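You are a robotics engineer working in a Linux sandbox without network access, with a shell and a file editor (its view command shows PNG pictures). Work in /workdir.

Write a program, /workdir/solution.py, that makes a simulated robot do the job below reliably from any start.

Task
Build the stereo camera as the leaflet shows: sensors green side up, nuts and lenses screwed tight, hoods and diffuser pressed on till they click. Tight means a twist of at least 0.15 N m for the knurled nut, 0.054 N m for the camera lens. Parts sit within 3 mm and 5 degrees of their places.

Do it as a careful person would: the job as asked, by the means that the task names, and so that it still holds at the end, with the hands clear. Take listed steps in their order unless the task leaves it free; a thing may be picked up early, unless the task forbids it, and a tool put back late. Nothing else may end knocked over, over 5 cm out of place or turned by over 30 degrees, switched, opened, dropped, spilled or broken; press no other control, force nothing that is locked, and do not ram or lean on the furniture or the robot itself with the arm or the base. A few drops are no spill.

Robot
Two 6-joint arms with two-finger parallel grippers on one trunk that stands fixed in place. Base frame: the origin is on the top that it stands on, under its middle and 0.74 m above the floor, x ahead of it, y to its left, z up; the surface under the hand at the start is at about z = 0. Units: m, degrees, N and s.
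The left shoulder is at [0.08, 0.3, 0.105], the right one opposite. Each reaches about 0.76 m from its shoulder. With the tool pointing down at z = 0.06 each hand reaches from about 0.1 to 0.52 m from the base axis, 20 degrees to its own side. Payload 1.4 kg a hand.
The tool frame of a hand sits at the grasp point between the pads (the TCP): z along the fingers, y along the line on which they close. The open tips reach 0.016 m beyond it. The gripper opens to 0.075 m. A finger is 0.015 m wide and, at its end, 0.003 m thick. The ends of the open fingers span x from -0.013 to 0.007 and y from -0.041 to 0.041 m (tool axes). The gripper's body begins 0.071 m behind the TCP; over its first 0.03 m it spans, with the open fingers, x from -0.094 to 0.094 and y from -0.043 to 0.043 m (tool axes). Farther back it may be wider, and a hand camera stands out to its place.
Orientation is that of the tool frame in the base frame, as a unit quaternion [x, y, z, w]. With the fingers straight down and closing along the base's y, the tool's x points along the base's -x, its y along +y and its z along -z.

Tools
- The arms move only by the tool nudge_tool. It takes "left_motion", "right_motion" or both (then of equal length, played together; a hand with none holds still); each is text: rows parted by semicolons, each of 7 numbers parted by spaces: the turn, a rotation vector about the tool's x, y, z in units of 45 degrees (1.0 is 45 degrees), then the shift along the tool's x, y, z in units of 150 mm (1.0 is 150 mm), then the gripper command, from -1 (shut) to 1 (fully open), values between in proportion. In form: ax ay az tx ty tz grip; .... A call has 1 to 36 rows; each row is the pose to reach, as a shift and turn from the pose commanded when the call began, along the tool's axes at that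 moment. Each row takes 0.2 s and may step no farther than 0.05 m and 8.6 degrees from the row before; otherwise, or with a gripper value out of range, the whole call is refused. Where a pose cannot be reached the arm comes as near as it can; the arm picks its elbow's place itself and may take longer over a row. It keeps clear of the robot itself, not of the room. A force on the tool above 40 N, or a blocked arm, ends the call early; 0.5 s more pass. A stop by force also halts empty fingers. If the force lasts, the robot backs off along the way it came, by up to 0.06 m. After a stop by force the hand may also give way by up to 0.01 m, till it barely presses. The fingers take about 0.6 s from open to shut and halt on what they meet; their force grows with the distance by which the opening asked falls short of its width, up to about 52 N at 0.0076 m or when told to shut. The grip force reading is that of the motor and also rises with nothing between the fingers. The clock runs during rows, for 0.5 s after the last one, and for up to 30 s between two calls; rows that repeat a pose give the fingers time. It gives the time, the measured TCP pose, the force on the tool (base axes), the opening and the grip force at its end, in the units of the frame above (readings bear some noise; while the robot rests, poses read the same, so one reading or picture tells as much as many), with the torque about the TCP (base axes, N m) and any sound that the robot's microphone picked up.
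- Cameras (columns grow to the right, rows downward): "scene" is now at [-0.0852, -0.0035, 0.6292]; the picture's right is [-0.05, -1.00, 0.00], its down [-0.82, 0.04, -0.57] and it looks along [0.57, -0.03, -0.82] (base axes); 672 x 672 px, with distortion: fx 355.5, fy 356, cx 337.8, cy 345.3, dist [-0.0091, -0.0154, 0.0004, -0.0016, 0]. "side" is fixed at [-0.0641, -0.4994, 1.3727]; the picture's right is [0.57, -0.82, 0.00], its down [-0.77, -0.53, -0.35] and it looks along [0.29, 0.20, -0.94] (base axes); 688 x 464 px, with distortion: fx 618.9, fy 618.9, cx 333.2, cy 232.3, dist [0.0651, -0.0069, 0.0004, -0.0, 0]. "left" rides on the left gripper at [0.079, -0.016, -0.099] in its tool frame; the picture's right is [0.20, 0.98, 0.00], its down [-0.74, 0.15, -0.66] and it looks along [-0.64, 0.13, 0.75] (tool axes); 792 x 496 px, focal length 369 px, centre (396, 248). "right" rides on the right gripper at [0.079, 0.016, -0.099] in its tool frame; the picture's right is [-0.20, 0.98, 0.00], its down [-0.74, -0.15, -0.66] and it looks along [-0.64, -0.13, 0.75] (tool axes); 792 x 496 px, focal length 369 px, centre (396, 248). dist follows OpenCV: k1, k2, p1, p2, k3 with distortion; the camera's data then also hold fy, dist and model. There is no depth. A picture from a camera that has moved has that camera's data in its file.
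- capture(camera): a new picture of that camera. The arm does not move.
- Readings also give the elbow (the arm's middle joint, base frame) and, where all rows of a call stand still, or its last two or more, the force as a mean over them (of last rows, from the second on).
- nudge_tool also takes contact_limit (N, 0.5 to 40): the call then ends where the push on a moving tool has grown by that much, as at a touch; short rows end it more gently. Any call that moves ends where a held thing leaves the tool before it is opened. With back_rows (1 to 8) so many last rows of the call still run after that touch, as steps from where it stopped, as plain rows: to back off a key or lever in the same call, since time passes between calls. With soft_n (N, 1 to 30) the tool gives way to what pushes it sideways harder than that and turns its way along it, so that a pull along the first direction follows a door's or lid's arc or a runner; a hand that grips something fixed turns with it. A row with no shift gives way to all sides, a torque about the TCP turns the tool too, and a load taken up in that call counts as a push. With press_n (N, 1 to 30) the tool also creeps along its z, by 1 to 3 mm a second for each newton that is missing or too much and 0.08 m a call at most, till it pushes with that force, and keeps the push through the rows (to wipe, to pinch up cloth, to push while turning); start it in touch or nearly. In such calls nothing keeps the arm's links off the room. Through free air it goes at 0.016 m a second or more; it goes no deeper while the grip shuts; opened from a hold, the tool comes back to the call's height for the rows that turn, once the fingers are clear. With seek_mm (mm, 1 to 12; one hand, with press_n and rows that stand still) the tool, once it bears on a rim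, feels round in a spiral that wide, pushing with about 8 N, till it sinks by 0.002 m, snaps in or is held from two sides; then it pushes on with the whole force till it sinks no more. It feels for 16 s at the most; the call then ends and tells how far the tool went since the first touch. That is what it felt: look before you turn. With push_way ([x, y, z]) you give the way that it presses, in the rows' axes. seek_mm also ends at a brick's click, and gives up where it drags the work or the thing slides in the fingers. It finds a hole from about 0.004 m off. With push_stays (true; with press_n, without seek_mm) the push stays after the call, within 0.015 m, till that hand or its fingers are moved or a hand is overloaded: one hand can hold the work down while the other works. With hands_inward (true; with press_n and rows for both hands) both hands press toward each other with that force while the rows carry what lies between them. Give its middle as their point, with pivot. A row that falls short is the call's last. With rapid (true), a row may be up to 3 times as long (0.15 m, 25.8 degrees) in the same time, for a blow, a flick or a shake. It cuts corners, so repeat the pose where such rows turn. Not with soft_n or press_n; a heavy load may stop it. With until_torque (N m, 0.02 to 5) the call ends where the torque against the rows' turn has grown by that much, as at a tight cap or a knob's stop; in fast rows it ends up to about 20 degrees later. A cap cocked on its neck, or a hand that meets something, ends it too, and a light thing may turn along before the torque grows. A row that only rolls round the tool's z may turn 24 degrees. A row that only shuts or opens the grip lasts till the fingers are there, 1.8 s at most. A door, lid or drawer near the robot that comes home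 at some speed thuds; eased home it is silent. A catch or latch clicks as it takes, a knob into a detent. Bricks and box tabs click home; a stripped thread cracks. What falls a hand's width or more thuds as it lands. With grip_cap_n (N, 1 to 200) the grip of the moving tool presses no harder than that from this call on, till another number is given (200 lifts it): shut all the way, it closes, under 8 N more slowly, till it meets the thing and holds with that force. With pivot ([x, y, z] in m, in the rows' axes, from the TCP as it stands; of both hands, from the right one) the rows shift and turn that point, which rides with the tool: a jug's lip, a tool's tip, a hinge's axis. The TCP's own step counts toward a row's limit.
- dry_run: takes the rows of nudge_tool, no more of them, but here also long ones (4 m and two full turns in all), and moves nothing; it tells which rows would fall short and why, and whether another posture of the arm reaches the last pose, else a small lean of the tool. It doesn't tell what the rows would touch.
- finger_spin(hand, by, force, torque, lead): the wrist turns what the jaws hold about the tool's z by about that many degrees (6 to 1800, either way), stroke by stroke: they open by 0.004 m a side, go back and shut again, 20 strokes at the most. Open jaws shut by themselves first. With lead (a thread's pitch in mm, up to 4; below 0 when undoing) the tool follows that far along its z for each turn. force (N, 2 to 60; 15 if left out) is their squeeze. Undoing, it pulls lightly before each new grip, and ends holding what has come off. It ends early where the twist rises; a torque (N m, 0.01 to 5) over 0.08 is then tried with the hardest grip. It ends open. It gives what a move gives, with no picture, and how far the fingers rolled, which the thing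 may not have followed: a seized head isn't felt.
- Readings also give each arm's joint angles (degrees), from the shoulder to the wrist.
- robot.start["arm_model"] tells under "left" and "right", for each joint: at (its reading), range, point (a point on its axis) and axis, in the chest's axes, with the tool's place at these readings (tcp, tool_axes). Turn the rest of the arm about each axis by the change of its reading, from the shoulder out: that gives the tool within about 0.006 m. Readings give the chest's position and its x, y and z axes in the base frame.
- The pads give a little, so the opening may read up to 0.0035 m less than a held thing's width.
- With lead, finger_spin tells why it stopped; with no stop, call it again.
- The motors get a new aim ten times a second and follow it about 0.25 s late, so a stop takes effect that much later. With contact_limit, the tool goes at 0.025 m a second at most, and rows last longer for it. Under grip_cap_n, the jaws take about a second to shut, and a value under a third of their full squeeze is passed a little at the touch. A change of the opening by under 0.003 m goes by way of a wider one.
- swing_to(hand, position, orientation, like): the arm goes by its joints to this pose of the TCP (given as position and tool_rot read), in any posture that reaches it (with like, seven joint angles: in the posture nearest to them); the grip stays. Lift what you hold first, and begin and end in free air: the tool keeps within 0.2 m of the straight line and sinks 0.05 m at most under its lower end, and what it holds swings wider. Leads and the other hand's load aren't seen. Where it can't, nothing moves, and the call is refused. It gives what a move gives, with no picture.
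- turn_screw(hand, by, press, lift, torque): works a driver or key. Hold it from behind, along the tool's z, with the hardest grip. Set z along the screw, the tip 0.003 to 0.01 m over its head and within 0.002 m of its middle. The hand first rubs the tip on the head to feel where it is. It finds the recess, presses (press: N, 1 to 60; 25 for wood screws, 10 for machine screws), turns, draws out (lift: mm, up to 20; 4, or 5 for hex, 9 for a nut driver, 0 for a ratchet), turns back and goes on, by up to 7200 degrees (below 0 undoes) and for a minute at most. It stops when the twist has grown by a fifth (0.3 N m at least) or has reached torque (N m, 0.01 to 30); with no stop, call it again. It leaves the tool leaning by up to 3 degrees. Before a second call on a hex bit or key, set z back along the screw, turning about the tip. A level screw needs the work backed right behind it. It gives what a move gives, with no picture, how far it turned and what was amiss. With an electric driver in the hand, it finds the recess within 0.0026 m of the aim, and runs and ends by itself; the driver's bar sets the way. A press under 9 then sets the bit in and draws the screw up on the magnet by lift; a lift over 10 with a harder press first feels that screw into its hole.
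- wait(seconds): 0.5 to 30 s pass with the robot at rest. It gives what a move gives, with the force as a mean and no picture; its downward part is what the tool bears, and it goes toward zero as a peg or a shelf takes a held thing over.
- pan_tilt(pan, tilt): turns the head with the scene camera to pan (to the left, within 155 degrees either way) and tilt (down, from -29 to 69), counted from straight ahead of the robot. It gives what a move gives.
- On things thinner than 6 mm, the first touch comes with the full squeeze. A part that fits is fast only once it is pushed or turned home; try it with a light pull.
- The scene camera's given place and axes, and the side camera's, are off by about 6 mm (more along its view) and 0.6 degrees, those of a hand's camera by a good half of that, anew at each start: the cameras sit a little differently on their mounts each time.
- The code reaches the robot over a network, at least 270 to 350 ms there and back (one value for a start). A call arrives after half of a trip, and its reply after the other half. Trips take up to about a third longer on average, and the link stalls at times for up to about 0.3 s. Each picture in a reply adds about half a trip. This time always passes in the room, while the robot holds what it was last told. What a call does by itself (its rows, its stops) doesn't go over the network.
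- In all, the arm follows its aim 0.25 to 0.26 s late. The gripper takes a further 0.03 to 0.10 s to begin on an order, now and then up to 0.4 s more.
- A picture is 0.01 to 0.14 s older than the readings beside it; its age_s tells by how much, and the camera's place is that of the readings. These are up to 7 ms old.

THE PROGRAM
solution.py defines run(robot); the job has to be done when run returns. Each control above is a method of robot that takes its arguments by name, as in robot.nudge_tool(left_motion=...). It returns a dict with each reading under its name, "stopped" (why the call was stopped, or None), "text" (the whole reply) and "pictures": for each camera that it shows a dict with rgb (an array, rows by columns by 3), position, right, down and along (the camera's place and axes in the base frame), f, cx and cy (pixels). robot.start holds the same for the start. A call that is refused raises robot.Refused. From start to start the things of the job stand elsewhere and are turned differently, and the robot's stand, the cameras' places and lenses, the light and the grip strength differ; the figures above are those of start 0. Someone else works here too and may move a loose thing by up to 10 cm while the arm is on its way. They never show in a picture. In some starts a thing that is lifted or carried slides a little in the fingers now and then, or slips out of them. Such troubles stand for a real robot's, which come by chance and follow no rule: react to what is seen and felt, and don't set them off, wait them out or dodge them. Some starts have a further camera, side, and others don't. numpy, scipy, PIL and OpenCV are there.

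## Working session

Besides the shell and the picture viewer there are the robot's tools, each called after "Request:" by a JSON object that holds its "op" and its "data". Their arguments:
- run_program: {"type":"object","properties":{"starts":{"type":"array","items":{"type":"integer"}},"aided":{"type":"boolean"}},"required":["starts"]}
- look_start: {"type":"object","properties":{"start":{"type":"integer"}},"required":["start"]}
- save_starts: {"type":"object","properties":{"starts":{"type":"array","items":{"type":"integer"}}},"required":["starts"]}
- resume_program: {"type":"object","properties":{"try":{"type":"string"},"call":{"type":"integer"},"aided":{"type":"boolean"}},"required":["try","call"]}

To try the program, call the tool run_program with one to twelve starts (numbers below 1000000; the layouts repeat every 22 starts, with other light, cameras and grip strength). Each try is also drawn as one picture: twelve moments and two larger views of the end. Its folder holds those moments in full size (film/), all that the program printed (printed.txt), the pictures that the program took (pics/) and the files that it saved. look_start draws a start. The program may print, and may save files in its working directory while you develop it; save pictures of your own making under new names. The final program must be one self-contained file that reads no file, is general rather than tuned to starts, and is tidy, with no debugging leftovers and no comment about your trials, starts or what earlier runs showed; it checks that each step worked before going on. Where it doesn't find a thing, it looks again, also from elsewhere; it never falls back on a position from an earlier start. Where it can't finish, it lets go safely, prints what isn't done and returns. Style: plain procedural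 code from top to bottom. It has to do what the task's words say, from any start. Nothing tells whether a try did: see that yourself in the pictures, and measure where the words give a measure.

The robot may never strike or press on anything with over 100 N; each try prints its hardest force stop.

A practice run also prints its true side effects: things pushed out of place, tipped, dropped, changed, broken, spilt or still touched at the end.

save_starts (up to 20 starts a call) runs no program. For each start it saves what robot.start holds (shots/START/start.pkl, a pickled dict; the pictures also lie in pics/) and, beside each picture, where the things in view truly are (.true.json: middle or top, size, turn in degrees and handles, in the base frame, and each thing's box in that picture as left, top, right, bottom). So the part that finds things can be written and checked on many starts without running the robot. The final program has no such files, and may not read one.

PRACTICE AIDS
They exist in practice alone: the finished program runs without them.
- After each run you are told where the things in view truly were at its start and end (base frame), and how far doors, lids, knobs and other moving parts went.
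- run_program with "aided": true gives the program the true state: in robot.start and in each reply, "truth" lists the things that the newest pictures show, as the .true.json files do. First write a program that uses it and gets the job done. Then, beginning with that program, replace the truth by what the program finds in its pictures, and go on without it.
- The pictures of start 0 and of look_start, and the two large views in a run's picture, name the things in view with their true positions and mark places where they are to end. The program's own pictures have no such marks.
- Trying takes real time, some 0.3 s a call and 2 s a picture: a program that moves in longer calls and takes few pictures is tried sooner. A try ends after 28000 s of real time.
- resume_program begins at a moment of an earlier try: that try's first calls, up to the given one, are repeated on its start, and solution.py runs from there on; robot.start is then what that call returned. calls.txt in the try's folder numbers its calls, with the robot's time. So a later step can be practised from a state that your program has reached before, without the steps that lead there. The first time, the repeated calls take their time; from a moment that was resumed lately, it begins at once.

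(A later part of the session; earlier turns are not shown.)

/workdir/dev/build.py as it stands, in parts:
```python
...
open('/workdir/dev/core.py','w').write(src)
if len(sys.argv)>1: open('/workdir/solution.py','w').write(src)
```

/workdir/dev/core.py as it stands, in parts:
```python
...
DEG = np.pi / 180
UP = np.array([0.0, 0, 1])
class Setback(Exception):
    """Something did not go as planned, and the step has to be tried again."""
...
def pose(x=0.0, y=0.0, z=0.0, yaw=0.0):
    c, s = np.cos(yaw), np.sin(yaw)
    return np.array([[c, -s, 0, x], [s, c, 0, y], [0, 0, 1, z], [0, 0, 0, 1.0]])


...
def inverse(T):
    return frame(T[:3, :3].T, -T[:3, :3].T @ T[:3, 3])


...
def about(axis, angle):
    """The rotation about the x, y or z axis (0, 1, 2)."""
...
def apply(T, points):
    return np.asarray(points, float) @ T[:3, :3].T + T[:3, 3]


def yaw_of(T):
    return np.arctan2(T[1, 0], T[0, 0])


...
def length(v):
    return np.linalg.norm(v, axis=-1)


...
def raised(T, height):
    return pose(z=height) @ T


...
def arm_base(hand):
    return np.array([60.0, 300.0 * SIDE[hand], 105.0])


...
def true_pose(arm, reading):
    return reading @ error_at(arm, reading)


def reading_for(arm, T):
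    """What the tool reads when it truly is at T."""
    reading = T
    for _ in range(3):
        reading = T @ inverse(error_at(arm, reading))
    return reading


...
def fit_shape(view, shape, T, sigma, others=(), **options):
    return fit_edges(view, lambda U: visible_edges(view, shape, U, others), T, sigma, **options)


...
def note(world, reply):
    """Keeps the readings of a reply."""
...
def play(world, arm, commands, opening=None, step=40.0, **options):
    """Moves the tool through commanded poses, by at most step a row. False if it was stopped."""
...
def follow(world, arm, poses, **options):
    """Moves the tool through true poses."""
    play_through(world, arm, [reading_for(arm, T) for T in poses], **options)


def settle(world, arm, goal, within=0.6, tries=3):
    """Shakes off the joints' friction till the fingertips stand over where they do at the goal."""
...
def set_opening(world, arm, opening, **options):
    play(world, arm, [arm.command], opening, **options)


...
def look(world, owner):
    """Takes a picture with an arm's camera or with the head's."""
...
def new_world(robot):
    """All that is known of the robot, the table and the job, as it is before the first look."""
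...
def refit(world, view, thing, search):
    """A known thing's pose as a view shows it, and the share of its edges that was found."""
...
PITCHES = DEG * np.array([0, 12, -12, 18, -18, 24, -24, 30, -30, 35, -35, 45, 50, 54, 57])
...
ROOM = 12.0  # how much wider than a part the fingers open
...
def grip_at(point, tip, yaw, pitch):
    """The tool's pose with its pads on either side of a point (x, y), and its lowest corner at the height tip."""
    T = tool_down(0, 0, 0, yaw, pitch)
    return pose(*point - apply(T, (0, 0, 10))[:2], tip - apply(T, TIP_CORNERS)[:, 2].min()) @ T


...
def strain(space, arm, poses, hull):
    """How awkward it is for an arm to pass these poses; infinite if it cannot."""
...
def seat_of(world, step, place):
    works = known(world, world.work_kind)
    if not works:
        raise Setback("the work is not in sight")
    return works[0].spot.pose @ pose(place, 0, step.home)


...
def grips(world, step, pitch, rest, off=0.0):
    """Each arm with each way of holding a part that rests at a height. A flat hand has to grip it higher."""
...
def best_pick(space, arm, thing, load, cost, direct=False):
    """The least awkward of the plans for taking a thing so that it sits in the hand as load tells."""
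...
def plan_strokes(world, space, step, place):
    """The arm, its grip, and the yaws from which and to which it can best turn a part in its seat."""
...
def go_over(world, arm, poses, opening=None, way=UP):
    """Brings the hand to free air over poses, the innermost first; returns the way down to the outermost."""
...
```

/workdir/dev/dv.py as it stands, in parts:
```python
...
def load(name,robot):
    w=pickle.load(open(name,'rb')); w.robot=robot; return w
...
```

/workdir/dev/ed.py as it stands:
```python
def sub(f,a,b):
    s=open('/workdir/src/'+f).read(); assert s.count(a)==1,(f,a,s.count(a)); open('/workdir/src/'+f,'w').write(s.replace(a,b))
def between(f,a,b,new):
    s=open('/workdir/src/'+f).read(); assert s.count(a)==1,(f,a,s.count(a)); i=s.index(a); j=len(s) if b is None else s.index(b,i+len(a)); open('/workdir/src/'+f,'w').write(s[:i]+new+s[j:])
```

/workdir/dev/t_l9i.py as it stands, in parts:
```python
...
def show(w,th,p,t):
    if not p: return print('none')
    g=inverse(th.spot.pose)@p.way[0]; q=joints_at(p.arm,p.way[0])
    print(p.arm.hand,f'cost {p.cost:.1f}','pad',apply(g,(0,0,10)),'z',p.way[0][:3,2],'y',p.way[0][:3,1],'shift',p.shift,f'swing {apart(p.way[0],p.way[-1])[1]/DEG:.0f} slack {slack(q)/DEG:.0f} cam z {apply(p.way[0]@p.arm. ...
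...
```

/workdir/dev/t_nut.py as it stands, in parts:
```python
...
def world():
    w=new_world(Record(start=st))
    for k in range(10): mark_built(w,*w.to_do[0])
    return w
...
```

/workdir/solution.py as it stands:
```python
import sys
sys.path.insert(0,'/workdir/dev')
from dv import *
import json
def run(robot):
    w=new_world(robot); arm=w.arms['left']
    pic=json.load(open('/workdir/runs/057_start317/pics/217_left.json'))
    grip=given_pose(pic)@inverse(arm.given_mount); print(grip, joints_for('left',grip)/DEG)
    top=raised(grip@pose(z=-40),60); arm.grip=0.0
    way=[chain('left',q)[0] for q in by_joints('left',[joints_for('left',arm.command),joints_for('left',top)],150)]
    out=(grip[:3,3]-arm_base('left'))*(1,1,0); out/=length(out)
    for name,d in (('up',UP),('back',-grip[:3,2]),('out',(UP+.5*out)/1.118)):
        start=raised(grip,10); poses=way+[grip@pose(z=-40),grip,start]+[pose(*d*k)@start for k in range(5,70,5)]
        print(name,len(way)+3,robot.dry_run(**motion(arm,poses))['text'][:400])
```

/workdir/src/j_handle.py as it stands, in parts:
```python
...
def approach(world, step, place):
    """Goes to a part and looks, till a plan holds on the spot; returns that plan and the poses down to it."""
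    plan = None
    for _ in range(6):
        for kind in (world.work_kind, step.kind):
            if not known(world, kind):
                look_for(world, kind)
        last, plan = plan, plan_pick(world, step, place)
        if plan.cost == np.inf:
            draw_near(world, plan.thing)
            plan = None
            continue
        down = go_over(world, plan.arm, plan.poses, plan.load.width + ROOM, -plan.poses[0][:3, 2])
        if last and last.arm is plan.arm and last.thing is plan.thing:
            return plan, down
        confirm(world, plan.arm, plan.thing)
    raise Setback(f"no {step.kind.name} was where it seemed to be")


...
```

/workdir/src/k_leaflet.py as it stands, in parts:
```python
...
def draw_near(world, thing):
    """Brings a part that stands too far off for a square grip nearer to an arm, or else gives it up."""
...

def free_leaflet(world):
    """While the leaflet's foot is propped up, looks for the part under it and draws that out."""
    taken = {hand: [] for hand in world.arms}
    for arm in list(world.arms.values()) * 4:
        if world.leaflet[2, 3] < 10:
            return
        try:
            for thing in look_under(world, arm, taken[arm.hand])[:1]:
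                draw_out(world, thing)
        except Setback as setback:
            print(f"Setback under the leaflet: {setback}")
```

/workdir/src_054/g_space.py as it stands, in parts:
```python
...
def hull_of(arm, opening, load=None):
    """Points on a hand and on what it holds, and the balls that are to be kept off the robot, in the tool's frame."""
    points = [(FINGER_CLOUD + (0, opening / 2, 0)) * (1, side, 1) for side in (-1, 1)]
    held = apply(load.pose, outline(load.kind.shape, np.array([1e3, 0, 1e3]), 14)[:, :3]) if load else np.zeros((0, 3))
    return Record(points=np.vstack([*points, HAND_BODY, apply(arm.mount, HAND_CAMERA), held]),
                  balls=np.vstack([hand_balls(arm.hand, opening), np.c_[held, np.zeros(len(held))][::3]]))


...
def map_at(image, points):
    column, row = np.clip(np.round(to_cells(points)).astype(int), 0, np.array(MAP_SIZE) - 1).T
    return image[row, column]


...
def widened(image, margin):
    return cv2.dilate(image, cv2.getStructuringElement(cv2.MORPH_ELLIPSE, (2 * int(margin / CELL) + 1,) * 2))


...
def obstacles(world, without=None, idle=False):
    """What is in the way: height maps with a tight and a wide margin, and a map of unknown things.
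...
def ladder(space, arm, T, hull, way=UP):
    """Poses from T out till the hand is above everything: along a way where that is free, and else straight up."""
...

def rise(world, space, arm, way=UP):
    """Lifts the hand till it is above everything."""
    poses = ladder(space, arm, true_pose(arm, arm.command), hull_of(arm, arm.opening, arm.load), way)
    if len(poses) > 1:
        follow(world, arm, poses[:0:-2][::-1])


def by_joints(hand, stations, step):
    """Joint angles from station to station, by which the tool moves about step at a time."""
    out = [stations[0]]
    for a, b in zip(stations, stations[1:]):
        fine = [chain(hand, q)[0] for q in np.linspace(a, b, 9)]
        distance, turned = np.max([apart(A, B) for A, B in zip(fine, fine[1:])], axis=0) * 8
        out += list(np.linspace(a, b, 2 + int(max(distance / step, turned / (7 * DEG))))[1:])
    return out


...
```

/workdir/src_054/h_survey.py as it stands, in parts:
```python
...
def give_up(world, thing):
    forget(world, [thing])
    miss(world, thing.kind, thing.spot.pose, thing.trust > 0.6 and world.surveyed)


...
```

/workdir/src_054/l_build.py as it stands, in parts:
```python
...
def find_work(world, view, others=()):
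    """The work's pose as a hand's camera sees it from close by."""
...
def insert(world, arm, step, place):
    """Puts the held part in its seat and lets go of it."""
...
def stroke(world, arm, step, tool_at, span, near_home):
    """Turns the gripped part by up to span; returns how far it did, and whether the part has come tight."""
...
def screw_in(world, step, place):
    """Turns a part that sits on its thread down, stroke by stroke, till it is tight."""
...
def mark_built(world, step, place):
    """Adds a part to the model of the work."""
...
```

View /workdir/view/a.png

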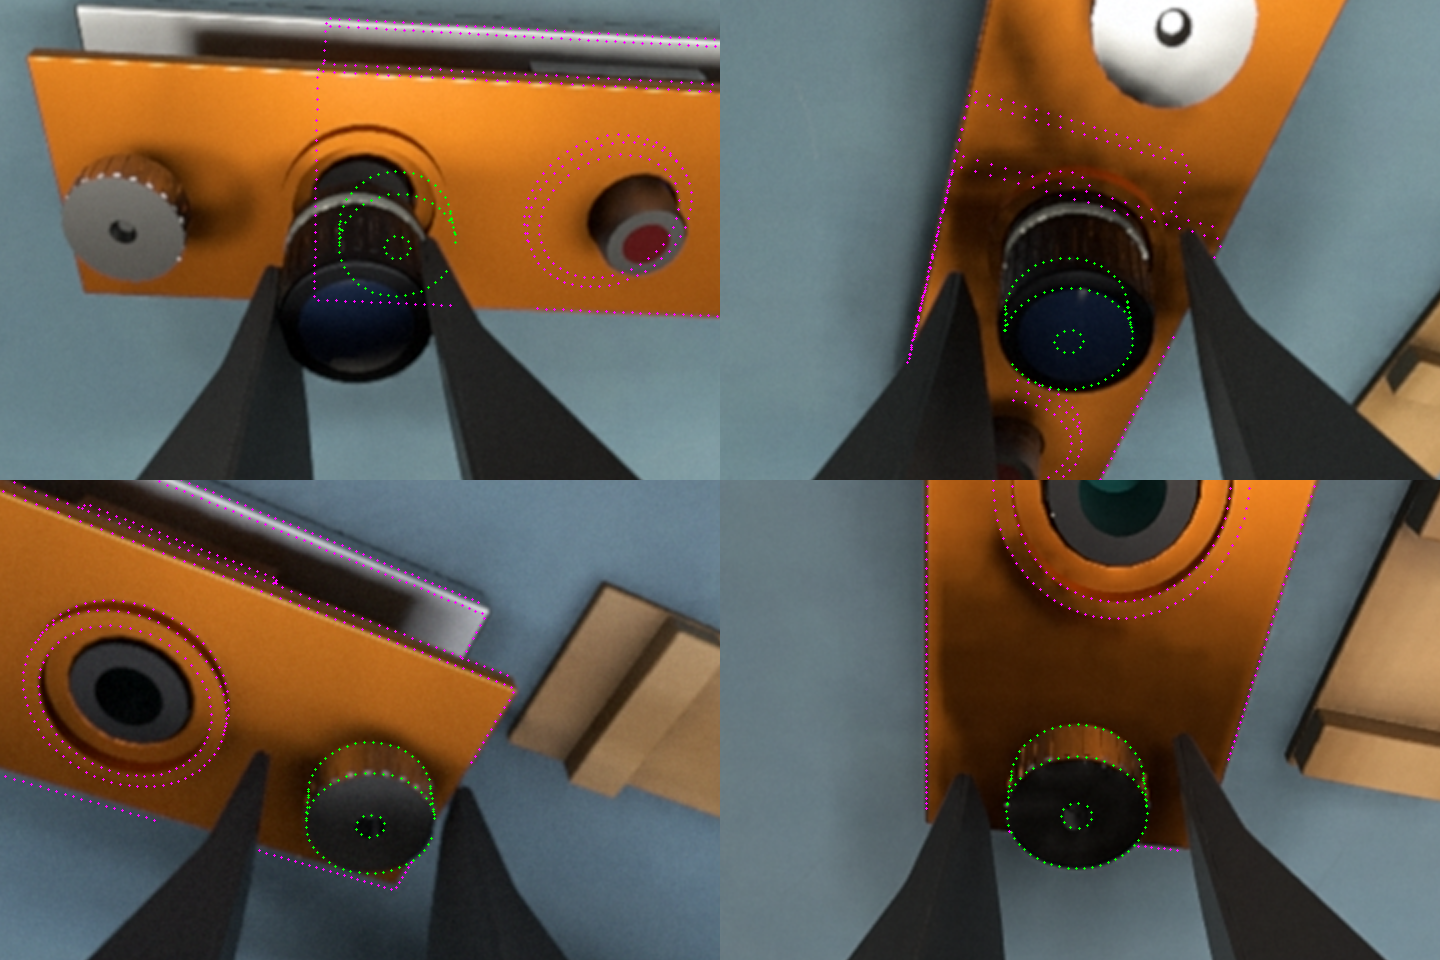

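```bash
cd /workdir && cp -r src src_057 && cat > /tmp/e1.py <<'E'
import sys; sys.path.insert(0,'dev')
from ed import *
f='src/l_build.py'
between(f,'def seen_in_seat(','def stroke(','''def find_in_seat(world, arm, step, place, heights, doubts=(0.3,)):
    """Looks for a part at these heights over its seat; returns the seat's pose and the part's height, or None."""
    view, home = look(world, arm), pose(place, 0, step.home)
    seat = find_work(world, view, [(step.kind.shape, raised(seat_of(world, step, place), np.mean(heights)))]) @ home
    others = [(world.work_kind.shape, seat @ inverse(home))]
    for doubt in doubts:
        sigma = (doubt, doubt, 3, 0.3 * DEG, 0.3 * DEG, DEG if step.kind.period else 1e-3)
        T, support, _ = max((fit_shape(view, step.kind.shape, raised(seat, z), sigma, others, search=4 * int(doubt))
                             for z in heights), key=lambda fit: fit[1])
        if support > 0.32 + 0.12 * doubt:
            return seat, np.clip((inverse(seat) @ T)[2, 3], min(heights) - 3, max(heights) + 3)
    return None


def seen_in_seat(world, arm, step, place, heights):
    """find_in_seat(), for a part that counts as lost if it does not show."""
    found = find_in_seat(world, arm, step, place, heights, (0.3, 2) if step.fix == "screw" else (0.3,))
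    if not found:
        world.placed, world.lost = False, Record(kind=step.kind, pose=seat_of(world, step, place))
        raise Setback(f"the {step.kind.name} is not in its seat")
    return found


''')
between(f,'def screw_in(','def mark_built(','''def screw_in(world, step, place):
    """Turns a part that sits on its thread down, stroke by stroke, till it is tight.

    A picture may put it a little too high, so it also counts as tight if it has gone down and then stalls twice.
    """
    plan = plan_strokes(world, obstacles(world, idle=True), step, place)
    arm, seat, height = plan.arm, seat_of(world, step, place), step.stop

    def tool_at(angle):
        return raised(seat, height) @ pose(yaw=plan.start - angle) @ inverse(plan.load.pose)

    over = raised(tool_at(0), step.kind.height - step.tip + 5)
    follow(world, arm, go_over(world, arm, [tool_at(0), over], plan.load.width + ROOM), step=10)
    seat, height = seen_in_seat(world, arm, step, place, np.arange(0, step.stop + 3, 2))
    follow(world, arm, [tool_at(0)], step=4)
    highest, stalls = step.stop, 0
    for _ in range(int(12 * 2 * np.pi / plan.span)):
        seat, height = find_in_seat(world, arm, step, place, height + np.array([-1.5, 0, 1])) or (seat, height)
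        follow(world, arm, [tool_at(0)], step=2)
        settle(world, arm, tool_at(0), within=1.5)
        set_opening(world, arm, 0, grip_cap_n=step.squeeze)
        if arm.opening < plan.load.width - 6:
            set_opening(world, arm, plan.load.width + ROOM)
            raise Setback(f"the fingers missed the {step.kind.name}")
        turned, tight = stroke(world, arm, step, tool_at, plan.span, height < 1.8 or stalls > 0)
        set_opening(world, arm, plan.load.width + ROOM)
        highest, stalls = max(highest, height), (stalls + 1) * (tight and turned < 50 * DEG)
        if tight:
            _, now = find_in_seat(world, arm, step, place, (-1, 0, 1)) or (seat, height)
            if now < 1 or stalls >= 2 and min(now, height) < highest - 0.4 * step.stop:
                return
        back = np.linspace(turned, 0, 2 + int(turned / (18 * DEG)))[1:]
        follow(world, arm, [tool_at(angle) for angle in back], rapid=True)
        if stalls >= 4:
            break
    raise Setback(f"the {step.kind.name} did not come down tight")


''')
E
python /tmp/e1.py && python dev/build.py && python - <<'E'
s=open('/workdir/solution.py').read()
s=s.replace("w=new_world(robot); arm","w=new_world(Record(start=pickle.load(open('/workdir/shots/0/start.pkl','rb')))); w.robot=robot; note(w,robot.start); w.arms['left'].command=w.arms['left'].reading; arm")
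open('/workdir/solution.py','w').write(s)
E
sed -n 1,84p src/g_space.py; cat src/hb_stray.py | sed -n 1,208p
```

```text
# ---------------------------------------------------------------- room to move

CRUISE = 60.0  # an empty hand keeps this far from the table
CARRY = 20.0  # a part is carried this low, where nothing is in its way
LEVELS = (130, 100, 80, 60, 45, 30, 20, 10, 0)
TALL = 160.0  # the height assumed where no picture tells
OUTWARD = (40, 20, 0, -20, 60, 80)  # bearings for a parked arm, in degrees


def finger_cloud():
    """Points on the +y finger and its carriage, counted from its pad."""
    points = []
    for z in (TIP, 12.8, 6, 0, -6, -12.6, -20, -28, -35, -50, -71):
        back = np.interp(-z, (-TIP, -12.8, 35, 50), (0, -6.6, -49, -94))
        thickness = np.interp(-z, (-TIP, 12.6, 50), (2.7, 7.5, 27))
        points += [(x, y, z) for x in np.linspace(back, 6.4, 3 + int(-back / 11)) for y in (0, thickness)]
    return np.array(points)


FINGER_CLOUD = finger_cloud()
HAND_BODY = np.mgrid[-94:6:4j, -43:43:3j, -95:-71:2j].reshape(3, -1).T
HAND_CAMERA = np.mgrid[-12:12:3j, -12:12:3j, -22:0:2j].reshape(3, -1).T


def hull_of(arm, opening, load=None):
    """Points on a hand and on what it holds, and the balls that are to be kept off the robot, in the tool's frame."""
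    points = [(FINGER_CLOUD + (0, opening / 2, 0)) * (1, side, 1) for side in (-1, 1)]
    held = apply(load.pose, outline(load.kind.shape, np.array([1e3, 0, 1e3]), 14)[:, :3]) if load else np.zeros((0, 3))
    return Record(points=np.vstack([*points, HAND_BODY, apply(arm.mount, HAND_CAMERA), held]),
                  balls=np.vstack([hand_balls(arm.hand, opening), np.c_[held, np.zeros(len(held))][::3]]))


def new_map(value=0.0):
    return np.full(MAP_SIZE[::-1], value, np.float32)


def map_at(image, points):
    column, row = np.clip(np.round(to_cells(points)).astype(int), 0, np.array(MAP_SIZE) - 1).T
    return image[row, column]


def map_points(mask, step=1):
    return np.argwhere(mask[::step, ::step])[:, ::-1] * step * CELL + MAP_CORNER


def widened(image, margin):
    return cv2.dilate(image, cv2.getStructuringElement(cv2.MORPH_ELLIPSE, (2 * int(margin / CELL) + 1,) * 2))


def without_slivers(image, width):
    return cv2.morphologyEx(np.float32(image), cv2.MORPH_OPEN, np.ones((int(width / CELL) | 1,) * 2))


def carve(world, view):
    """Lowers the map of heights to the lines along which a view shows bare table, a wooden rest or a flat part."""
    bare, wood = (np.uint8(likeness(view.tones, colour) * ~view.covered > 0.5) for colour in ("table", "wood"))
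    low = cv2.morphologyEx(bare | np.uint8(without_slivers(wood, 6)), cv2.MORPH_CLOSE, np.ones((3, 3)))
    bare = cv2.erode(bare, np.ones((2, 2)))
    for thing in world.things:
        if thing.kind.height < 10:
            fill_solid(view, low, apply(thing.spot.pose, corners_of(thing.kind.shape[0], 2)))
    for z in LEVELS:
        if z < view.pose[2, 3] - 40:
            clear = from_above(view, low * ~view.covered if z >= 30 else bare, z) > 0.5
            np.minimum(world.heights, z, out=world.heights, where=clear)


def map_room(world, views):
    """Finds the table top, and the planes that bound the wall and the leaflet before it."""
    patches = np.uint8(without_slivers(world.heights == 0, 30))
    _, labels, stats, _ = cv2.connectedComponentsWithStats(patches)
    largest = labels == 1 + stats[1:, cv2.CC_STAT_AREA].argmax()
    corners = cv2.boxPoints(cv2.minAreaRect(np.float32(map_points(largest))))
    world.table = new_map()
    fill_hull(world.table, to_cells(corners), 1)
    wall = find_wall(views, corners)
    world.leaflet = find_leaflet(views, wall)
    faces = [(-0.866, 0, 0.5, 0), (0.99, 0, 0.139, -183), (0, 1, 0, -210), (0, -1, 0, -210), (0, 0, 1, -257),
             (0, 0, -1, 0)]
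    world.solids = [faces @ inverse(world.leaflet), [(-1, 0, 0, 10)] @ inverse(wall)]




# ---------------------------------------------------------------- parts that have fallen or are missing

def part_sigma(kind, place, angle):
    return place, place, place, angle, angle, 2 * angle if kind.period else 1e-3


def the_work(world):
    """The work's shape and pose, as a list of what may hide a part."""
    return [(work.kind.shape, work.spot.pose) for work in known(world, world.work_kind)[:1]]


def resting_on(view, kind, T, height):
    """T moved along the line of sight, till the part's lowest point is at a height."""
    sight = apply(T, (0, 0, kind.height / 2)) - view.pose[:3, 3]
    return pose(*sight * (height - heights_spanned(kind, T)[0]) / min(sight[2], -0.4 * length(sight))) @ T


def levelled(kind, T):
    """T, made upright if it nearly is; a round part that is tilted is turned about itself till its y axis is level."""
    if T[2, 2] > np.cos(5 * DEG):
        return pose(*T[:3, 3], yaw_of(T))
    return T if kind.period else T @ pose(yaw=np.arctan2(T[2, 1], T[2, 0]))


def refit(world, view, thing, search):
    """A known thing's pose as a view shows it, and the share of its edges that was found."""
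    kind, T = thing.kind, thing.spot.pose
    if astray(thing):
        fits = [fit_shape(view, kind.shape, T, part_sigma(kind, 3, 6 * DEG), the_work(world), search=search)]
    else:
        fits = [fit_shape(view, kind.shape, resting_on(view, kind, T, rest), table_sigma(kind, 5, 1), search=search)
                for rest in sorted({kind.rest, 0}, reverse=True)]
    T, support, _ = fits[-1] if fits[-1][1] > fits[0][1] + 0.1 else fits[0]
    return levelled(kind, T), support


def attitudes(kind):
    """Ways in which a fallen part may lie, as turns about its middle."""
    tilts = (0, 15) if kind.radius > 50 else (0, 20, 40) if kind.height < 10 else (0, 25, 50, 72, 90, 110, 140, 180)
    yaws = np.arange(0, kind.period or 0.01, 4 * DEG if kind.radius > 50 else (15 if kind.height < 10 else 30) * DEG)
    return [pose(yaw=bearing) @ twist((0, 0, 0, 0, tilt * DEG, 0)) @ pose(0, 0, -kind.shape[0].z1 / 2, yaw - bearing)
            for tilt in tilts for yaw in yaws
            for bearing in np.linspace(0, 2 * np.pi, max(1, round(18 * np.sin(tilt * DEG))), endpoint=False)]


def edges_shown(view, kind, T, others):
    """The share of a part's outline that a view shows. Edges count once where they crowd, and little may be hidden."""
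    _, pixels, normals = visible_edges(view, kind.shape, T, others)
    whole = len(np.unique(visible_edges(view, kind.shape, T)[1] // 5, axis=0))
    distinct = np.unique(pixels // 5, axis=0, return_index=True)[1]
    if len(distinct) < 15:
        return 0.0
    offsets, clear = nearest_edges(view, pixels[distinct], normals[distinct], 2)
    return np.sum((np.abs(offsets) < 1.1) & (clear > 0.25)) / max(len(distinct), 0.85 * whole)


def holds_up(world, view, thing):
    """Whether a view shows a thing about where it is known to be; if not, it is given up."""
    T = refit(world, view, thing, 14)[0]
    if edges_shown(view, thing.kind, T, the_work(world)) > 0.55:
        thing.spot, thing.shot = Record(pose=T), view.shot
    else:
        give_up(world, thing)
    return thing.shot is view.shot


def without_known(world, view, kind):
    """A copy of a view in which the known things are covered; of a plate, only what has the kind's colour."""
    view = cover(world, Record(**vars(view)))
    mask = np.uint8(view.covered)
    for thing in world.things:
        if project(view, thing.spot.pose[:3, 3])[1] > 50:
            T, support = refit(world, view, thing, 8)
            for e in thing.kind.shape if support > 0.6 or thing.trust > 0.7 else []:
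                if thing.kind.radius < 50 or kind.colour in (e.top, e.side):
                    fill_solid(view, mask, apply(T if support > 0.6 else thing.spot.pose, corners_of(e, 1)))
    view.covered = mask > 0
    return view


def likelihood(view, masked, kind, T, others):
    """How well a part at T fits a view's edges and a masked view's colours; upright is likelier."""
    colours = match_colours(masked, kind, [T], 1, clutter=0.9)[0][0]
    return np.sqrt(colours) * edges_shown(view, kind, T, others) + 0.05 * (T[2, 2] > 0.99)


def fit_stray(world, view, masked, kind, seed):
    """How well a part explains a blob, and in which pose, on the table or on another thing, it does so best."""
    under = heights_of([(thing.kind.shape, thing.spot.pose) for thing in world.things if thing.trust > 0.5])
    under = widened(np.maximum(under, 16 * (from_above(view, likeness(view.tones, "wood")) > 0.5)), 20)
    pixel = project(view, np.r_[seed, kind.rest + 0.7 * kind.shape[0].z1])[0]
    middles = {z: on_level(view, pixel, z + min(kind.width, kind.height) / 2) for z in (0, 8, 16, 28, 42, 56)}
    levels = [z for z, middle in middles.items() if map_at(under, middle) >= z - 4]
    middle = middles[levels[(len(levels) - 1) // 2]]
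    matches = match_colours(masked, kind, [pose(*middle) @ turned for turned in attitudes(kind)],
                            8 + 0.3 * kind.radius, clutter=0.9)
    best = 0.0, None
    for (colours, guess), z in itertools.product(matches[:12], levels):
        if colours > 0.35:
            T = fit_shape(view, kind.shape, resting_on(view, kind, guess, z), part_sigma(kind, 2, 10 * DEG),
                          the_work(world), reaches=(6, 4, 3, 2, 1.5))[0]
            T = resting_on(view, kind, T, np.clip(heights_spanned(kind, T)[0], -5, 5)) if z == 0 else T
            score = likelihood(view, masked, kind, T, the_work(world)) + 0.03 * (z == 0)
            best = (score, levelled(kind, T)) if score > best[0] else best
    return best


def fit_seated(world, view, step, place):
    """How well, and in which pose, a view shows a part that has fallen onto its seat."""
    best, kind = (0.0, None), step.kind
    for work in known(world, world.work_kind)[:1]:
        T, support = refit(world, view, work, 12) if project(view, work.spot.pose[:3, 3])[1] > 50 else (None, 0)
        if support > 0.5:
            seat, others = T @ pose(place, 0, step.home), [(work.kind.shape, T)]
            tilts = [pose(0, 0, step.lift, yaw) @ twist((0, 0, 0, 0, 20 * DEG, 0)) @ pose(yaw=-yaw)
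                     for yaw in np.arange(0, 360, 45) * DEG]
            for guess in [pose(z=z) for z in np.linspace(step.stop, step.lift, 3)] + tilts:
                T = fit_shape(view, kind.shape, seat @ guess, part_sigma(kind, 1.5, 5 * DEG), others,
                              reaches=(6, 4, 3, 2, 1.5))[0]
                score = likelihood(view, view, kind, T, others) + 0.05
                best = (score, levelled(kind, T)) if score > best[0] else best
    return best


def find_stray(world, view, kind, place):
    """Looks in a view for an unknown part of a kind that lies in any way, first round a place; returns it or None."""
    masked = without_known(world, view, kind)
    seeds = [seed for seed in seeds_of(masked, kind) if length(np.r_[seed, 0] - view.pose[:3, 3]) < 450]
    seeds.sort(key=lambda seed: length(seed - place[:2]))
    fits = [fit_stray(world, view, masked, kind, seed) for seed in seeds[:5]]
    fits += [fit_seated(world, view, step, seat) for step, seat in world.to_do[:1] if step.kind is kind]
    score, T = max(fits, key=lambda fit: fit[0], default=(0, None))
    if score < 0.55:
        return None
    forget(world, [other for other in world.things if other.trust < 0.7 and other.kind.radius < 50
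                   and length((other.spot.pose - T)[:2, 3]) < kind.height + 10])
    world.things.append(Record(kind=kind, spot=Record(pose=T), trust=min(score, 1.0), shot=view.shot))
    return world.things[-1]


def look_at(world, arm, place, taken):
    """Takes a hand to where its camera sees a place from close by, from another side than those taken."""
    space, hull, choices = obstacles(world), hull_of(arm, 75), []
    for yaw, pitch, distance in itertools.product(np.arange(0, 360, 20) * DEG, (-15, 0, 20), (190, 240, 300)):
        T = tool_down(0, 0, 0, yaw, pitch * DEG)
        T = pose(*place - apply(T @ arm.mount, (0, -0.25 * distance, distance))) @ T
        if slack(joints_for(arm.hand, T)) > 6 * DEG:
            novelty = min([2] + [abs(wrap(yaw - other)) for other in taken])
            choices.append((distance / 100 + abs(pitch) / 50 + apart(tool_pose(arm), T)[1] / 4 - novelty, yaw, T))
    for _, yaw, T in sorted(choices, key=lambda choice: choice[0]):
        q = joints_at(arm, T)
        if slack(q) > 0 and intrusion(space, arm, q, hull) <= 0:
            taken.append(yaw)
            travel(world, space, arm, q, 75)
            return look(world, arm)
    raise NoWay("there is no place to look from")


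def make_way(world, arm):
    """Parks the other arm."""
    for other in world.arms.values():
        if other is not arm:
            park(world, other)


def look_near(world, gone):
    """Looks from several sides round the place where a part was last; True once two views show it."""
    gone.to_check, place, taken, found = False, np.r_[gone.place[:2], 15], [], None
    near, far = sorted(world.arms.values(), key=lambda arm: length(arm.reading[:3, 3] - place))
    for arm in [near] * 4 + [far] * 3:
        with suppress(NoWay):
            make_way(world, arm)
            view = look_at(world, arm, found.spot.pose[:3, 3] if found else place, taken)
            if found and holds_up(world, view, found):
                break
            found = find_stray(world, view, gone.kind, place)
            observe(world, view, around=(place, 0))
    return found is not None


def look_for(world, kind):
    """Looks for a kind of thing till one is known: where it was, with the head, then with the hands all over."""
    places = [gone for gone in world.missed[::-1] if gone.kind is kind]
    if kind.name != world.work_kind.name and any(look_near(world, gone) for gone in places if gone.to_check):
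        return
    for arm in world.arms.values():
        park(world, arm)
    look_round(world, (0, 50, 100, -50, -100))
    if not known(world, kind):
        look_behind_arms(world)
    unsure = map_points(without_slivers(obstacles(world).unknown, 10), 5)
    targets = np.vstack([np.c_[unsure, np.full(len(unsure), 10)], *[thing.spot.pose[:3, 3] for thing in world.things]])
    for arm in list(world.arms.values()) * 2:
        taken = []
        for _ in range(4):
            if known(world, kind):
                return
            with suppress(NoWay):
                targets = targets[~look_from_aside(world, arm, targets, taken)]
                view = look(world, arm)
                if kind.name != world.work_kind.name:
                    find_stray(world, view, kind, places[0].place if places else view.pose[:3, 3])
                observe(world, view)
        park(world, arm)
    if not known(world, kind):
        raise Setback(f"no {kind.name} was found")Traceback (most recent call last):
  File "/tmp/e1.py", line 4, in <module>
    between(f,'def seen_in_seat(','def stroke(','''def find_in_seat(world, arm, step, place, heights, doubts=(0.3,)):
    ~~~~~~~^^^^^^^^^^^^^^^^^^^^^^^^^^^^^^^^^^^^^^^^^^^^^^^^^^^^^^^^^^^^^^^^^^^^^^^^^^^^^^^^^^^^^^^^^^^^^^^^^^^^^^^^^^
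        """Looks for a part at these heights over its seat; returns the seat's pose and the part's height, or None."""
        ^^^^^^^^^^^^^^^^^^^^^^^^^^^^^^^^^^^^^^^^^^^^^^^^^^^^^^^^^^^^^^^^^^^^^^^^^^^^^^^^^^^^^^^^^^^^^^^^^^^^^^^^^^^^^^
    ...<20 lines>...
    
    
    ''')
    ^^^^
  File "/workdir/dev/ed.py", line 4, in between
    s=open('/workdir/src/'+f).read(); assert s.count(a)==1,(f,a,s.count(a)); i=s.index(a); j=len(s) if b is None else s.index(b,i+len(a)); open('/workdir/src/'+f,'w').write(s[:i]+new+s[j:])
      ~~~~^^^^^^^^^^^^^^^^^^^
FileNotFoundError: [Errno 2] No such file or directory: '/workdir/src/src/l_build.py'
```

Request:
{"op": "resume_program", "data": {"try": "057_start317", "call": 1}}

```text
start 317: the program crashed; ended at 1 s after 0 calls; force stops 0; side effects: none; picture: runs/059_start317/film.png
truly, at the start (base frame, m): camera back plate middle [0.453, -0.009, 0.027], turned -5.0 degrees; sensor board middle [0.117, 0.213, 0.004], turned 100.0 degrees; light filter middle [0.125, -0.053, 0.016], turned 29.0 degrees; lens holder middle [0.44, 0.069, 0.012], turned 8.0 degrees; brass spacer middle [0.147, 0.051, 0.015], turned 163.0 degrees; sensor board middle [0.068, 0.139, 0.004], turned 139.0 degrees; light filter middle [0.19, -0.017, 0.016], turned 29.0 degrees; lens holder middle [0.347, -0.246, 0.012], turned 4.0 degrees; brass spacer middle [0.213, 0.125, 0.015], turned -158.0 degrees; blue projector middle [0.554, 0.119, 0.023], turned 5.0 degrees; orange front plate middle [0.43, -0.105, 0.019], turned 0.0 degrees; knurled nut middle [0.256, 0.012, 0.008], turned -96.0 degrees; camera lens middle [0.512, -0.206, 0.017], turned -180.0 degrees; lens hood middle [0.726, -0.182, 0.018], turned -43.0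 degrees; knurled nut middle [0.458, -0.253, 0.008], turned 147.0 degrees; camera lens middle [0.605, -0.094, 0.017], turned -50.0 degrees
truly, at the end (base frame, m): camera back plate middle [0.453, -0.009, 0.027], turned -5.0 degrees; sensor board middle [0.117, 0.213, 0.004], turned 100.0 degrees; light filter middle [0.125, -0.053, 0.016], turned 29.0 degrees; lens holder middle [0.44, 0.069, 0.012], turned 8.0 degrees; brass spacer middle [0.147, 0.051, 0.015], turned 163.0 degrees; sensor board middle [0.068, 0.139, 0.004], turned 139.0 degrees; light filter middle [0.19, -0.017, 0.016], turned 29.0 degrees; lens holder middle [0.347, -0.246, 0.012], turned 4.0 degrees; brass spacer middle [0.213, 0.125, 0.015], turned -158.0 degrees; blue projector middle [0.554, 0.119, 0.023], turned 5.0 degrees; orange front plate middle [0.43, -0.105, 0.019], turned 0.0 degrees; knurled nut middle [0.256, 0.012, 0.008], turned -96.0 degrees; camera lens middle [0.512, -0.206, 0.017], turned -180.0 degrees; lens hood middle [0.726, -0.182, 0.018], turned -43.0 degrees; knurled nut middle [0.458, -0.253, 0.008], turned 147.0 degrees; camera lens middle [0.605, -0.094, 0.017], turned -50.0 degrees
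Traceback (most recent call last):
  File "solution.py", line 6, in run
    w=new_world(robot); arm=w.arms['left']
  File "/workdir/dev/core.py", line 786, in new_world
    arm.mount = arm.given_mount = inverse(arm.reading) @ given_pose(start["pictures"][hand])
                                                                    ~~~~~~~~~~~~~~~~~^^^^^^
KeyError: 'left'
```

```bash
cd /workdir && sed -i "s#f='src/l_build.py'#f='l_build.py'#" /tmp/e1.py && python /tmp/e1.py && cat > /tmp/e2.py <<'E'
import sys; sys.path.insert(0,'dev')
from ed import *
sub('k_leaflet.py','def free_leaflet(world):','''def roomier_place(world, space, thing):
    """The short shift after which the front plate is best taken."""
    T, crowded = thing.spot.pose, widened(space.tight, 16) > 0
    under = apply(T, np.mgrid[-125:125:26j, -27:27:7j, :1].reshape(3, -1).T)

    def drawback(shift):
        moved = Record(kind=thing.kind, spot=Record(pose=pose(*shift) @ T))
        costs = [best_pick(space, arm, moved, load, 0).cost
                 for pitch in PITCHES[:3] for arm, load in grips(world, world.to_do[0][0], pitch, T[2, 3])]
        return min(*costs, 8) + 20 * np.mean(map_at(crowded, under + shift)) + length(shift) / 20

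    return min((distance * about(2, yaw_of(T) + bearing)[:, 0]
                for distance in (25, 40) for bearing in np.arange(0, 360, 45) * DEG), key=drawback)


def drag_aside(world, thing):
    """Drags a front plate that has no room for a finger beside it, with the shut fingers in its middle hole."""
    space, hole = obstacles(world, thing, idle=True), thing.spot.pose[:3, 3]
    shift, plans = roomier_place(world, space, thing), []
    for arm, yaw, pitch in itertools.product(world.arms.values(), np.arange(0, 360, 15) * DEG, PITCHES[:5]):
        way = [pose(*share * shift) @ grip_at(hole[:2], hole[2] + 0.5, yaw, pitch) for share in (0, 0.5, 1.1, 1)]
        cost = strain(space, arm, [*way, raised(way[0], 15)], hull_of(arm, 1))
        plans.append((cost + abs(way[0][:3, 0] @ shift) / 20 + 5 * abs(pitch), arm, way))
    cost, arm, way = min(plans, key=lambda plan: plan[0])
    support = 0
    if cost < np.inf:
        follow(world, arm, go_over(world, arm, [way[0], raised(way[0], 20)], 1), step=6)
        T, support = refit(world, look(world, arm), thing, 10)
    if support < 0.45:
        give_up(world, thing)
        raise Setback(f"the {thing.kind.name} is out of reach")
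    way = [pose(*T[:3, 3] - hole) @ U for U in way]
    follow(world, arm, [raised(way[0], 9)], step=3)
    settle(world, arm, raised(way[0], 9))
    follow(world, arm, way, step=1.5)
    thing.spot = Record(pose=pose(*shift) @ T)
    rise(world, obstacles(world), arm)


def free_leaflet(world):''')
sub('j_handle.py','''            draw_near(world, plan.thing)
            plan = None
''','''            (drag_aside if step.kind.name == "front plate" else draw_near)(world, plan.thing)
            plan = None
''')
between('g_space.py','def rise(','def by_joints(','''def rise(world, space, arm, way=UP):
    """Lifts the hand till it is above everything. Where it is stopped, it backs out, or else slants outward."""
    out = (arm.command[:3, 3] - arm_base(arm.hand)) * (1, 1, 0)
    for way in (way, -arm.command[:3, 2], 0.8 * UP + 0.6 * out / length(out)):
        poses = ladder(space, arm, true_pose(arm, arm.command), hull_of(arm, arm.opening, arm.load), way)
        if len(poses) < 2 or play(world, arm, [reading_for(arm, T) for T in poses[:0:-2][::-1]]):
            return
    raise Setback("the arm was stopped on its way")


''')
E
python /tmp/e2.py && python dev/build.py && python - <<'E'
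s=open('/workdir/solution.py').read()
s=s.replace("w=new_world(robot); arm","w=new_world(Record(start=pickle.load(open('/workdir/shots/0/start.pkl','rb')))); w.robot=robot; note(w,robot.start); w.arms['left'].command=w.arms['left'].reading; arm")
open('/workdir/solution.py','w').write(s)
E
grep -n "def astray" -A4 src/f_detect.py; sed -n 1,62p src/h_survey.py; sed -n 108,165p src/h_survey.py; sed -n 243,261p src/h_survey.py; grep -n "pan_tilt" runs/057_start316/calls.txt | tr '\n' ';'; sed -n '385,425p' runs/057_start316/calls.txt | tr '\n' ';'
```

```text
232:def astray(thing):
233-    """Whether a thing does not stand the way such things are laid out."""
234-    return thing.spot.pose[2, 2] < 0.995 or abs(thing.spot.pose[2, 3] - thing.kind.rest) > 3
235-
236-


# ---------------------------------------------------------------- keeping track of the things

def known(world, kind):
    """The things of a kind, the most trusted first."""
    return sorted((thing for thing in world.things if thing.kind.name == kind.name), key=lambda thing: -thing.trust)


def forget(world, things):
    world.things = [thing for thing in world.things if not any(thing is other for other in things)]


def miss(world, kind, T, trusted=True):
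    """Notes that a part is no longer at T. If it truly was, it may now lie anywhere round there."""
    world.missed.append(Record(kind=kind, place=T[:3, 3], to_check=trusted))
    if trusted:
        np.maximum(world.heights, heights_of([([rod(0, 0, 0, 45, 110, ANY)], pose(*T[:2, 3]))]), out=world.heights)


def give_up(world, thing):
    forget(world, [thing])
    miss(world, thing.kind, thing.spot.pose, thing.trust > 0.6 and world.surveyed)


def grounded(view, one, thing):
    """The upright pose in which a detection would show as it does: as high as the thing, or else as is usual."""
    rest, middle = thing.spot.pose[2, 3] if thing else one.kind.rest, 0.7 * one.kind.shape[0].z1
    x, y, _ = on_level(view, project(view, apply(one.pose, (0, 0, middle)))[0], rest + middle)
    return pose(x, y, rest, yaw_of(one.pose))


def facing_like(kind, T, yaw):
    """Of the poses that are alike for this kind, the one nearest to a yaw."""
    lack = wrap(yaw - yaw_of(T))
    return T @ pose(yaw=lack - (wrap(lack, kind.period) if kind.period else 0))


def pair_up(world, view, found, doubt):
    """Pairs detections with known things that lie within doubt of them and agree on a common shift."""
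    pairs = [(one, thing, (grounded(view, one, thing) - thing.spot.pose)[:2, 3])
             for one in found for thing in known(world, one.kind)
             if one.thing is None and thing.shot is not view.shot and not astray(thing)]
    pairs = [pair for pair in pairs if length(pair[2]) < doubt + 3 * pair[0].grain]
    if not pairs:
        return
    shifts = np.array([shift for _, _, shift in pairs])
    agreement = np.exp(-(length(shifts[:, None] - shifts) / (8 + doubt / 4)) ** 2)
    agreement = agreement[(agreement.sum(1) - length(shifts) / (4 * doubt)).argmax()]
    for k in np.argsort(-agreement):
        one, thing, _ = pairs[k]
        if agreement[k] > 0.1 and one.thing is None and thing.shot is not view.shot:
            one.thing, thing.shot = thing, view.shot
            one.pose = facing_like(one.kind, one.pose, yaw_of(thing.spot.pose))
            add_sighting(world, view, thing, one.pose)
    before = view.pose
    calibrate(world)
    place_camera(view, camera_motion(view.shot)[0])
    for one in found:
        one.pose = view.pose @ inverse(before) @ one.pose


def on_work(world, view, one):
    """Whether a detection is only a part that is built in already."""
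    middle = apply(one.pose, [(0, 0, one.kind.height / 2)])
    return any(hidden(work.kind.shape, apply(inverse(work.spot.pose), view.pose[:3, 3]),
                      apply(inverse(work.spot.pose), middle), 2)[0] for work in known(world, world.work_kind))


def observe(world, view, around=None, doubts=(12,)):
    """Brings things, calibration and maps up to date with a view.

    doubts tell how far off the view may be at first. False if it shows too little to go by.
    """
    kinds = list({step.kind.name: step.kind for step, _ in world.to_do}.values())
    if any(arm.load for arm in world.arms.values()):
        kinds = []
    found = [one for one in detect(cover(world, view), [kind for kind in kinds if kind.radius < 50], around)
             if one.score > 0.55 and not on_work(world, view, one)]
    for doubt in doubts:
        pair_up(world, view, found, doubt)
    if doubts[0] > 12 and view.shot.owner.hand and sum(one.thing is not None for one in found) < 2:
        return False
    for kind in [world.work_kind] + [kind for kind in kinds if kind.radius > 50]:
        found += find_plate(world, view, kind, 12)
    pair_up(world, view, found, 12)
    for one in found:
        take_note(world, view, one)
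    for thing in world.things:
        if thing.shot is not view.shot and shows_table(view, thing):
            give_up(world, thing)
    if world.surveyed or view.shot.owner is world.head:
        carve(world, view)
    return True


def head_views(world, pans=(0, 50, -50)):
    """Turns the head to each pan and takes a picture."""
    views = []
    for pan in pans:
        note(world, world.robot.pan_tilt(pan=pan, tilt=58))
        views.append(look(world, world.head))
    return views


def look_round(world, pans=(0, 50, -50)):
    for view in head_views(world, pans):
        observe(world, view)


def look_at_room(world):
    """Maps the table, the wall and the leaflet anew with the head's camera; returns its views."""
    views, world.leaflet = head_views(world), None
    for view in views:
        carve(world, cover(world, view))
    map_room(world, views)
    return views


def look_behind_arms(world):
def survey(world):
    """Finds the things and what stands round them, and calibrates head and arms."""
    look_at_room(world)
    for arm in world.arms.values():
        above = [within_reach(arm, raised(arm.command, z)) for z in np.arange(10, 320 - arm.command[2, 3], 30)]
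        follow(world, arm, [T for T in above if T is not None])
    for arm in world.arms.values():
        park(world, arm)
    for view in look_at_room(world):
        observe(world, refresh(view), doubts=(35, 12))
    photos = look_behind_arms(world) + [photo for arm in world.arms.values() for photo in calibrate_arm(world, arm)]
    world.heights = new_map(TALL)
    for photo in photos:
        carve(world, cover(world, develop(photo)))
    for view in look_at_room(world):
        observe(world, refresh(view))
    world.surveyed = True
    for arm in world.arms.values():
        look_into_shadows(world, arm)
1:1 1.4 s pan_tilt;3:3 3.8 s pan_tilt;5:5 7.0 s pan_tilt;15:15 23.0 s pan_tilt;17:17 25.4 s pan_tilt;19:19 28.5 s pan_tilt;23:23 46.8 s pan_tilt;29:29 63.4 s pan_tilt;71:71 156.4 s pan_tilt;73:73 158.9 s pan_tilt;75:75 161.9 s pan_tilt;417:417 704.2 s pan_tilt;419:419 706.7 s pan_tilt;421:421 709.8 s pan_tilt;423:423 715.2 s pan_tilt;425:425 717.7 s pan_tilt;427:427 720.8 s pan_tilt;429:429 726.4 s pan_tilt;431:431 728.9 s pan_tilt;433:433 732.0 s pan_tilt;435:435 746.3 s pan_tilt;437:437 748.7 s pan_tilt;439:439 751.8 s pan_tilt;441:441 766.5 s pan_tilt;443:443 769.0 s pan_tilt;445:445 772.1 s pan_tilt;447:447 787.1 s pan_tilt;449:449 789.6 s pan_tilt;451:451 792.7 s pan_tilt;487:487 883.3 s pan_tilt;489:489 885.8 s pan_tilt;491:491 888.9 s pan_tilt;493:493 904.0 s pan_tilt;495:495 906.5 s pan_tilt;497:497 909.6 s pan_tilt;499:499 925.1 s pan_tilt;501:501 927.6 s pan_tilt;503:503 930.7 s pan_tilt;505:505 936.6 s pan_tilt;385 629.9 s dry_run;386 632.5 s nudge_tool;387 633.9 s nudge_tool;388 635.0 s swing_to;389 636.5 s nudge_tool;390 636.9 s dry_run;391 639.7 s nudge_tool;392 640.0 s capture;393 641.8 s dry_run;394 648.6 s nudge_tool;395 649.0 s capture;396 650.5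 s dry_run;397 654.6 s nudge_tool;398 655.0 s capture;399 658.7 s dry_run;400 660.9 s nudge_tool;401 661.2 s capture;402 666.3 s dry_run;403 671.0 s nudge_tool;404 672.1 s swing_to;405 673.4 s nudge_tool;406 673.7 s dry_run;407 679.6 s nudge_tool;408 679.9 s capture;409 683.6 s dry_run;410 689.4 s nudge_tool;411 689.8 s capture;412 691.3 s dry_run;413 694.4 s nudge_tool;414 694.7 s capture;415 696.4 s dry_run;416 702.3 s nudge_tool;417 704.2 s pan_tilt;418 704.6 s capture;419 706.7 s pan_tilt;420 707.0 s capture;421 709.8 s pan_tilt;422 710.1 s capture;423 715.2 s pan_tilt;424 715.6 s capture;425 717.7 s pan_tilt;
```

Request:
{"op": "resume_program", "data": {"try": "057_start317", "call": 1}}

```text
start 317: the program ran to its end; ended at 2 s after 3 calls; force stops 0; side effects: none; picture: runs/060_start317/film.png
truly, at the start (base frame, m): camera back plate middle [0.453, -0.009, 0.027], turned -5.0 degrees; sensor board middle [0.117, 0.213, 0.004], turned 100.0 degrees; light filter middle [0.125, -0.053, 0.016], turned 29.0 degrees; lens holder middle [0.44, 0.069, 0.012], turned 8.0 degrees; brass spacer middle [0.147, 0.051, 0.015], turned 163.0 degrees; sensor board middle [0.068, 0.139, 0.004], turned 139.0 degrees; light filter middle [0.19, -0.017, 0.016], turned 29.0 degrees; lens holder middle [0.347, -0.246, 0.012], turned 4.0 degrees; brass spacer middle [0.213, 0.125, 0.015], turned -158.0 degrees; blue projector middle [0.554, 0.119, 0.023], turned 5.0 degrees; orange front plate middle [0.43, -0.105, 0.019], turned 0.0 degrees; knurled nut middle [0.256, 0.012, 0.008], turned -96.0 degrees; camera lens middle [0.512, -0.206, 0.017], turned -180.0 degrees; lens hood middle [0.726, -0.182, 0.018], turned -43.0 degrees; knurled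 nut middle [0.458, -0.253, 0.008], turned 147.0 degrees; camera lens middle [0.605, -0.094, 0.017], turned -50.0 degrees
truly, at the end (base frame, m): camera back plate middle [0.453, -0.009, 0.027], turned -5.0 degrees; sensor board middle [0.117, 0.213, 0.004], turned 100.0 degrees; light filter middle [0.125, -0.053, 0.016], turned 29.0 degrees; lens holder middle [0.44, 0.069, 0.012], turned 8.0 degrees; brass spacer middle [0.147, 0.051, 0.015], turned 163.0 degrees; sensor board middle [0.068, 0.139, 0.004], turned 139.0 degrees; light filter middle [0.19, -0.017, 0.016], turned 29.0 degrees; lens holder middle [0.347, -0.246, 0.012], turned 4.0 degrees; brass spacer middle [0.213, 0.125, 0.015], turned -158.0 degrees; blue projector middle [0.554, 0.119, 0.023], turned 5.0 degrees; orange front plate middle [0.43, -0.105, 0.019], turned 0.0 degrees; knurled nut middle [0.256, 0.012, 0.008], turned -96.0 degrees; camera lens middle [0.512, -0.206, 0.017], turned -180.0 degrees; lens hood middle [0.726, -0.182, 0.018], turned -43.0 degrees; knurled nut middle [0.458, -0.253, 0.008], turned 147.0 degrees; camera lens middle [0.605, -0.094, 0.017], turned -50.0 degrees
[[ -0.95  -0.11  -0.3  117.62]
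 [ -0.1    0.99  -0.06 214.53]
 [  0.31  -0.03  -0.95  19.26]
 [  0.     0.     0.     1.  ]] [-25.54 -11.7   55.88 -29.69 -10.52  30.44]
up 7 left hand would fall short: row 9, 10, 11, 12, 13, 14, 15, 16, 17, 18, 19, 20 (row 9: the arm would meet the robot's body; short by 0.007 m and 0.0 degrees; no clear posture reaches the last pose from here)
back 7 every row is in reach
out 7 every row is in reach
```

```bash
cd /workdir; for d in runs/057_start31{2,4,5,6,7} runs/05{3,4,5,6}_*; do echo $d $(stat -c %y $d/solution.py | cut -c12-19) $(stat -c %y $d/film.png | cut -c12-19) $(tail -1 $d/calls.txt) first-pic $(stat -c %y $(ls -tr $d/pics/*.png | head -1) | cut -c12-19); done; ls runs/*_start{8,30,52,74,96,118,140}/w*.pkl.gz 2>/dev/null | head -40 | tr '\n' ' '
```

```text
runs/057_start312 10:31:00 00:00:00 1498 2520.8 s pan_tilt first-pic 00:00:00
runs/057_start314 10:31:48 00:00:00 1024 1820.6 s pan_tilt first-pic 00:00:00
runs/057_start315 10:31:46 00:00:00 924 1678.3 s pan_tilt first-pic 00:00:00
runs/057_start316 10:31:07 00:00:00 505 936.6 s pan_tilt first-pic 00:00:00
runs/057_start317 10:30:24 00:00:00 214 433.1 s pan_tilt first-pic 00:00:00
runs/053_start53 09:11:21 00:00:00 108 237.7 s capture first-pic 00:00:00
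runs/054_start75 09:17:13 00:00:00 1338 2440.2 s capture first-pic 00:00:00
runs/054_start97 09:17:12 00:00:00 1107 2005.1 s capture first-pic 00:00:00
runs/055_start31 10:24:23 00:00:00 98 203.8 s capture first-pic 00:00:00
runs/056_start31 10:26:37 00:00:00 102 215.3 s capture first-pic 00:00:00
runs/020_start8/w100.pkl.gz runs/020_start8/w107.pkl.gz runs/020_start8/w108.pkl.gz runs/020_start8/w115.pkl.gz runs/020_start8/w116.pkl.gz runs/020_start8/w123.pkl.gz runs/020_start8/w124.pkl.gz runs/020_start8/w131.pkl.gz runs/020_start8/w46.pkl.gz runs/020_start8/w57.pkl.gz runs/020_start8/w65.pkl.gz runs/020_start8/w89.pkl.gz runs/020_start8/w92.pkl.gz runs/020_start8/w99.pkl.gz runs/025_start8/w101.pkl.gz runs/025_start8/w129.pkl.gz runs/025_start8/w138.pkl.gz runs/025_start8/w151.pkl.gz runs/025_start8/w160.pkl.gz runs/025_start8/w175.pkl.gz runs/025_start8/w184.pkl.gz runs/025_start8/w199.pkl.gz runs/025_start8/w208.pkl.gz runs/025_start8/w60.pkl.gz runs/025_start8/w88.pkl.gz runs/025_start8/w94.pkl.gz runs/027_start8/w74.pkl.gz runs/039_start118/w1010.pkl.gz runs/039_start118/w107.pkl.gz runs/039_start118/w148.pkl.gz runs/039_start118/w181.pkl.gz runs/039_start118/w210.pkl.gz runs/039_start118/w241.pkl.gz runs/039_start118/w273.pkl.gz runs/039_start118/w306.pkl.gz runs/039_start118/w341.pkl.gz runs/039_start118/w372.pkl.gz runs/039_start118/w404.pkl.gz runs/039_start118/w434.pkl.gz runs/039_start118/w509.pkl.gz 
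```

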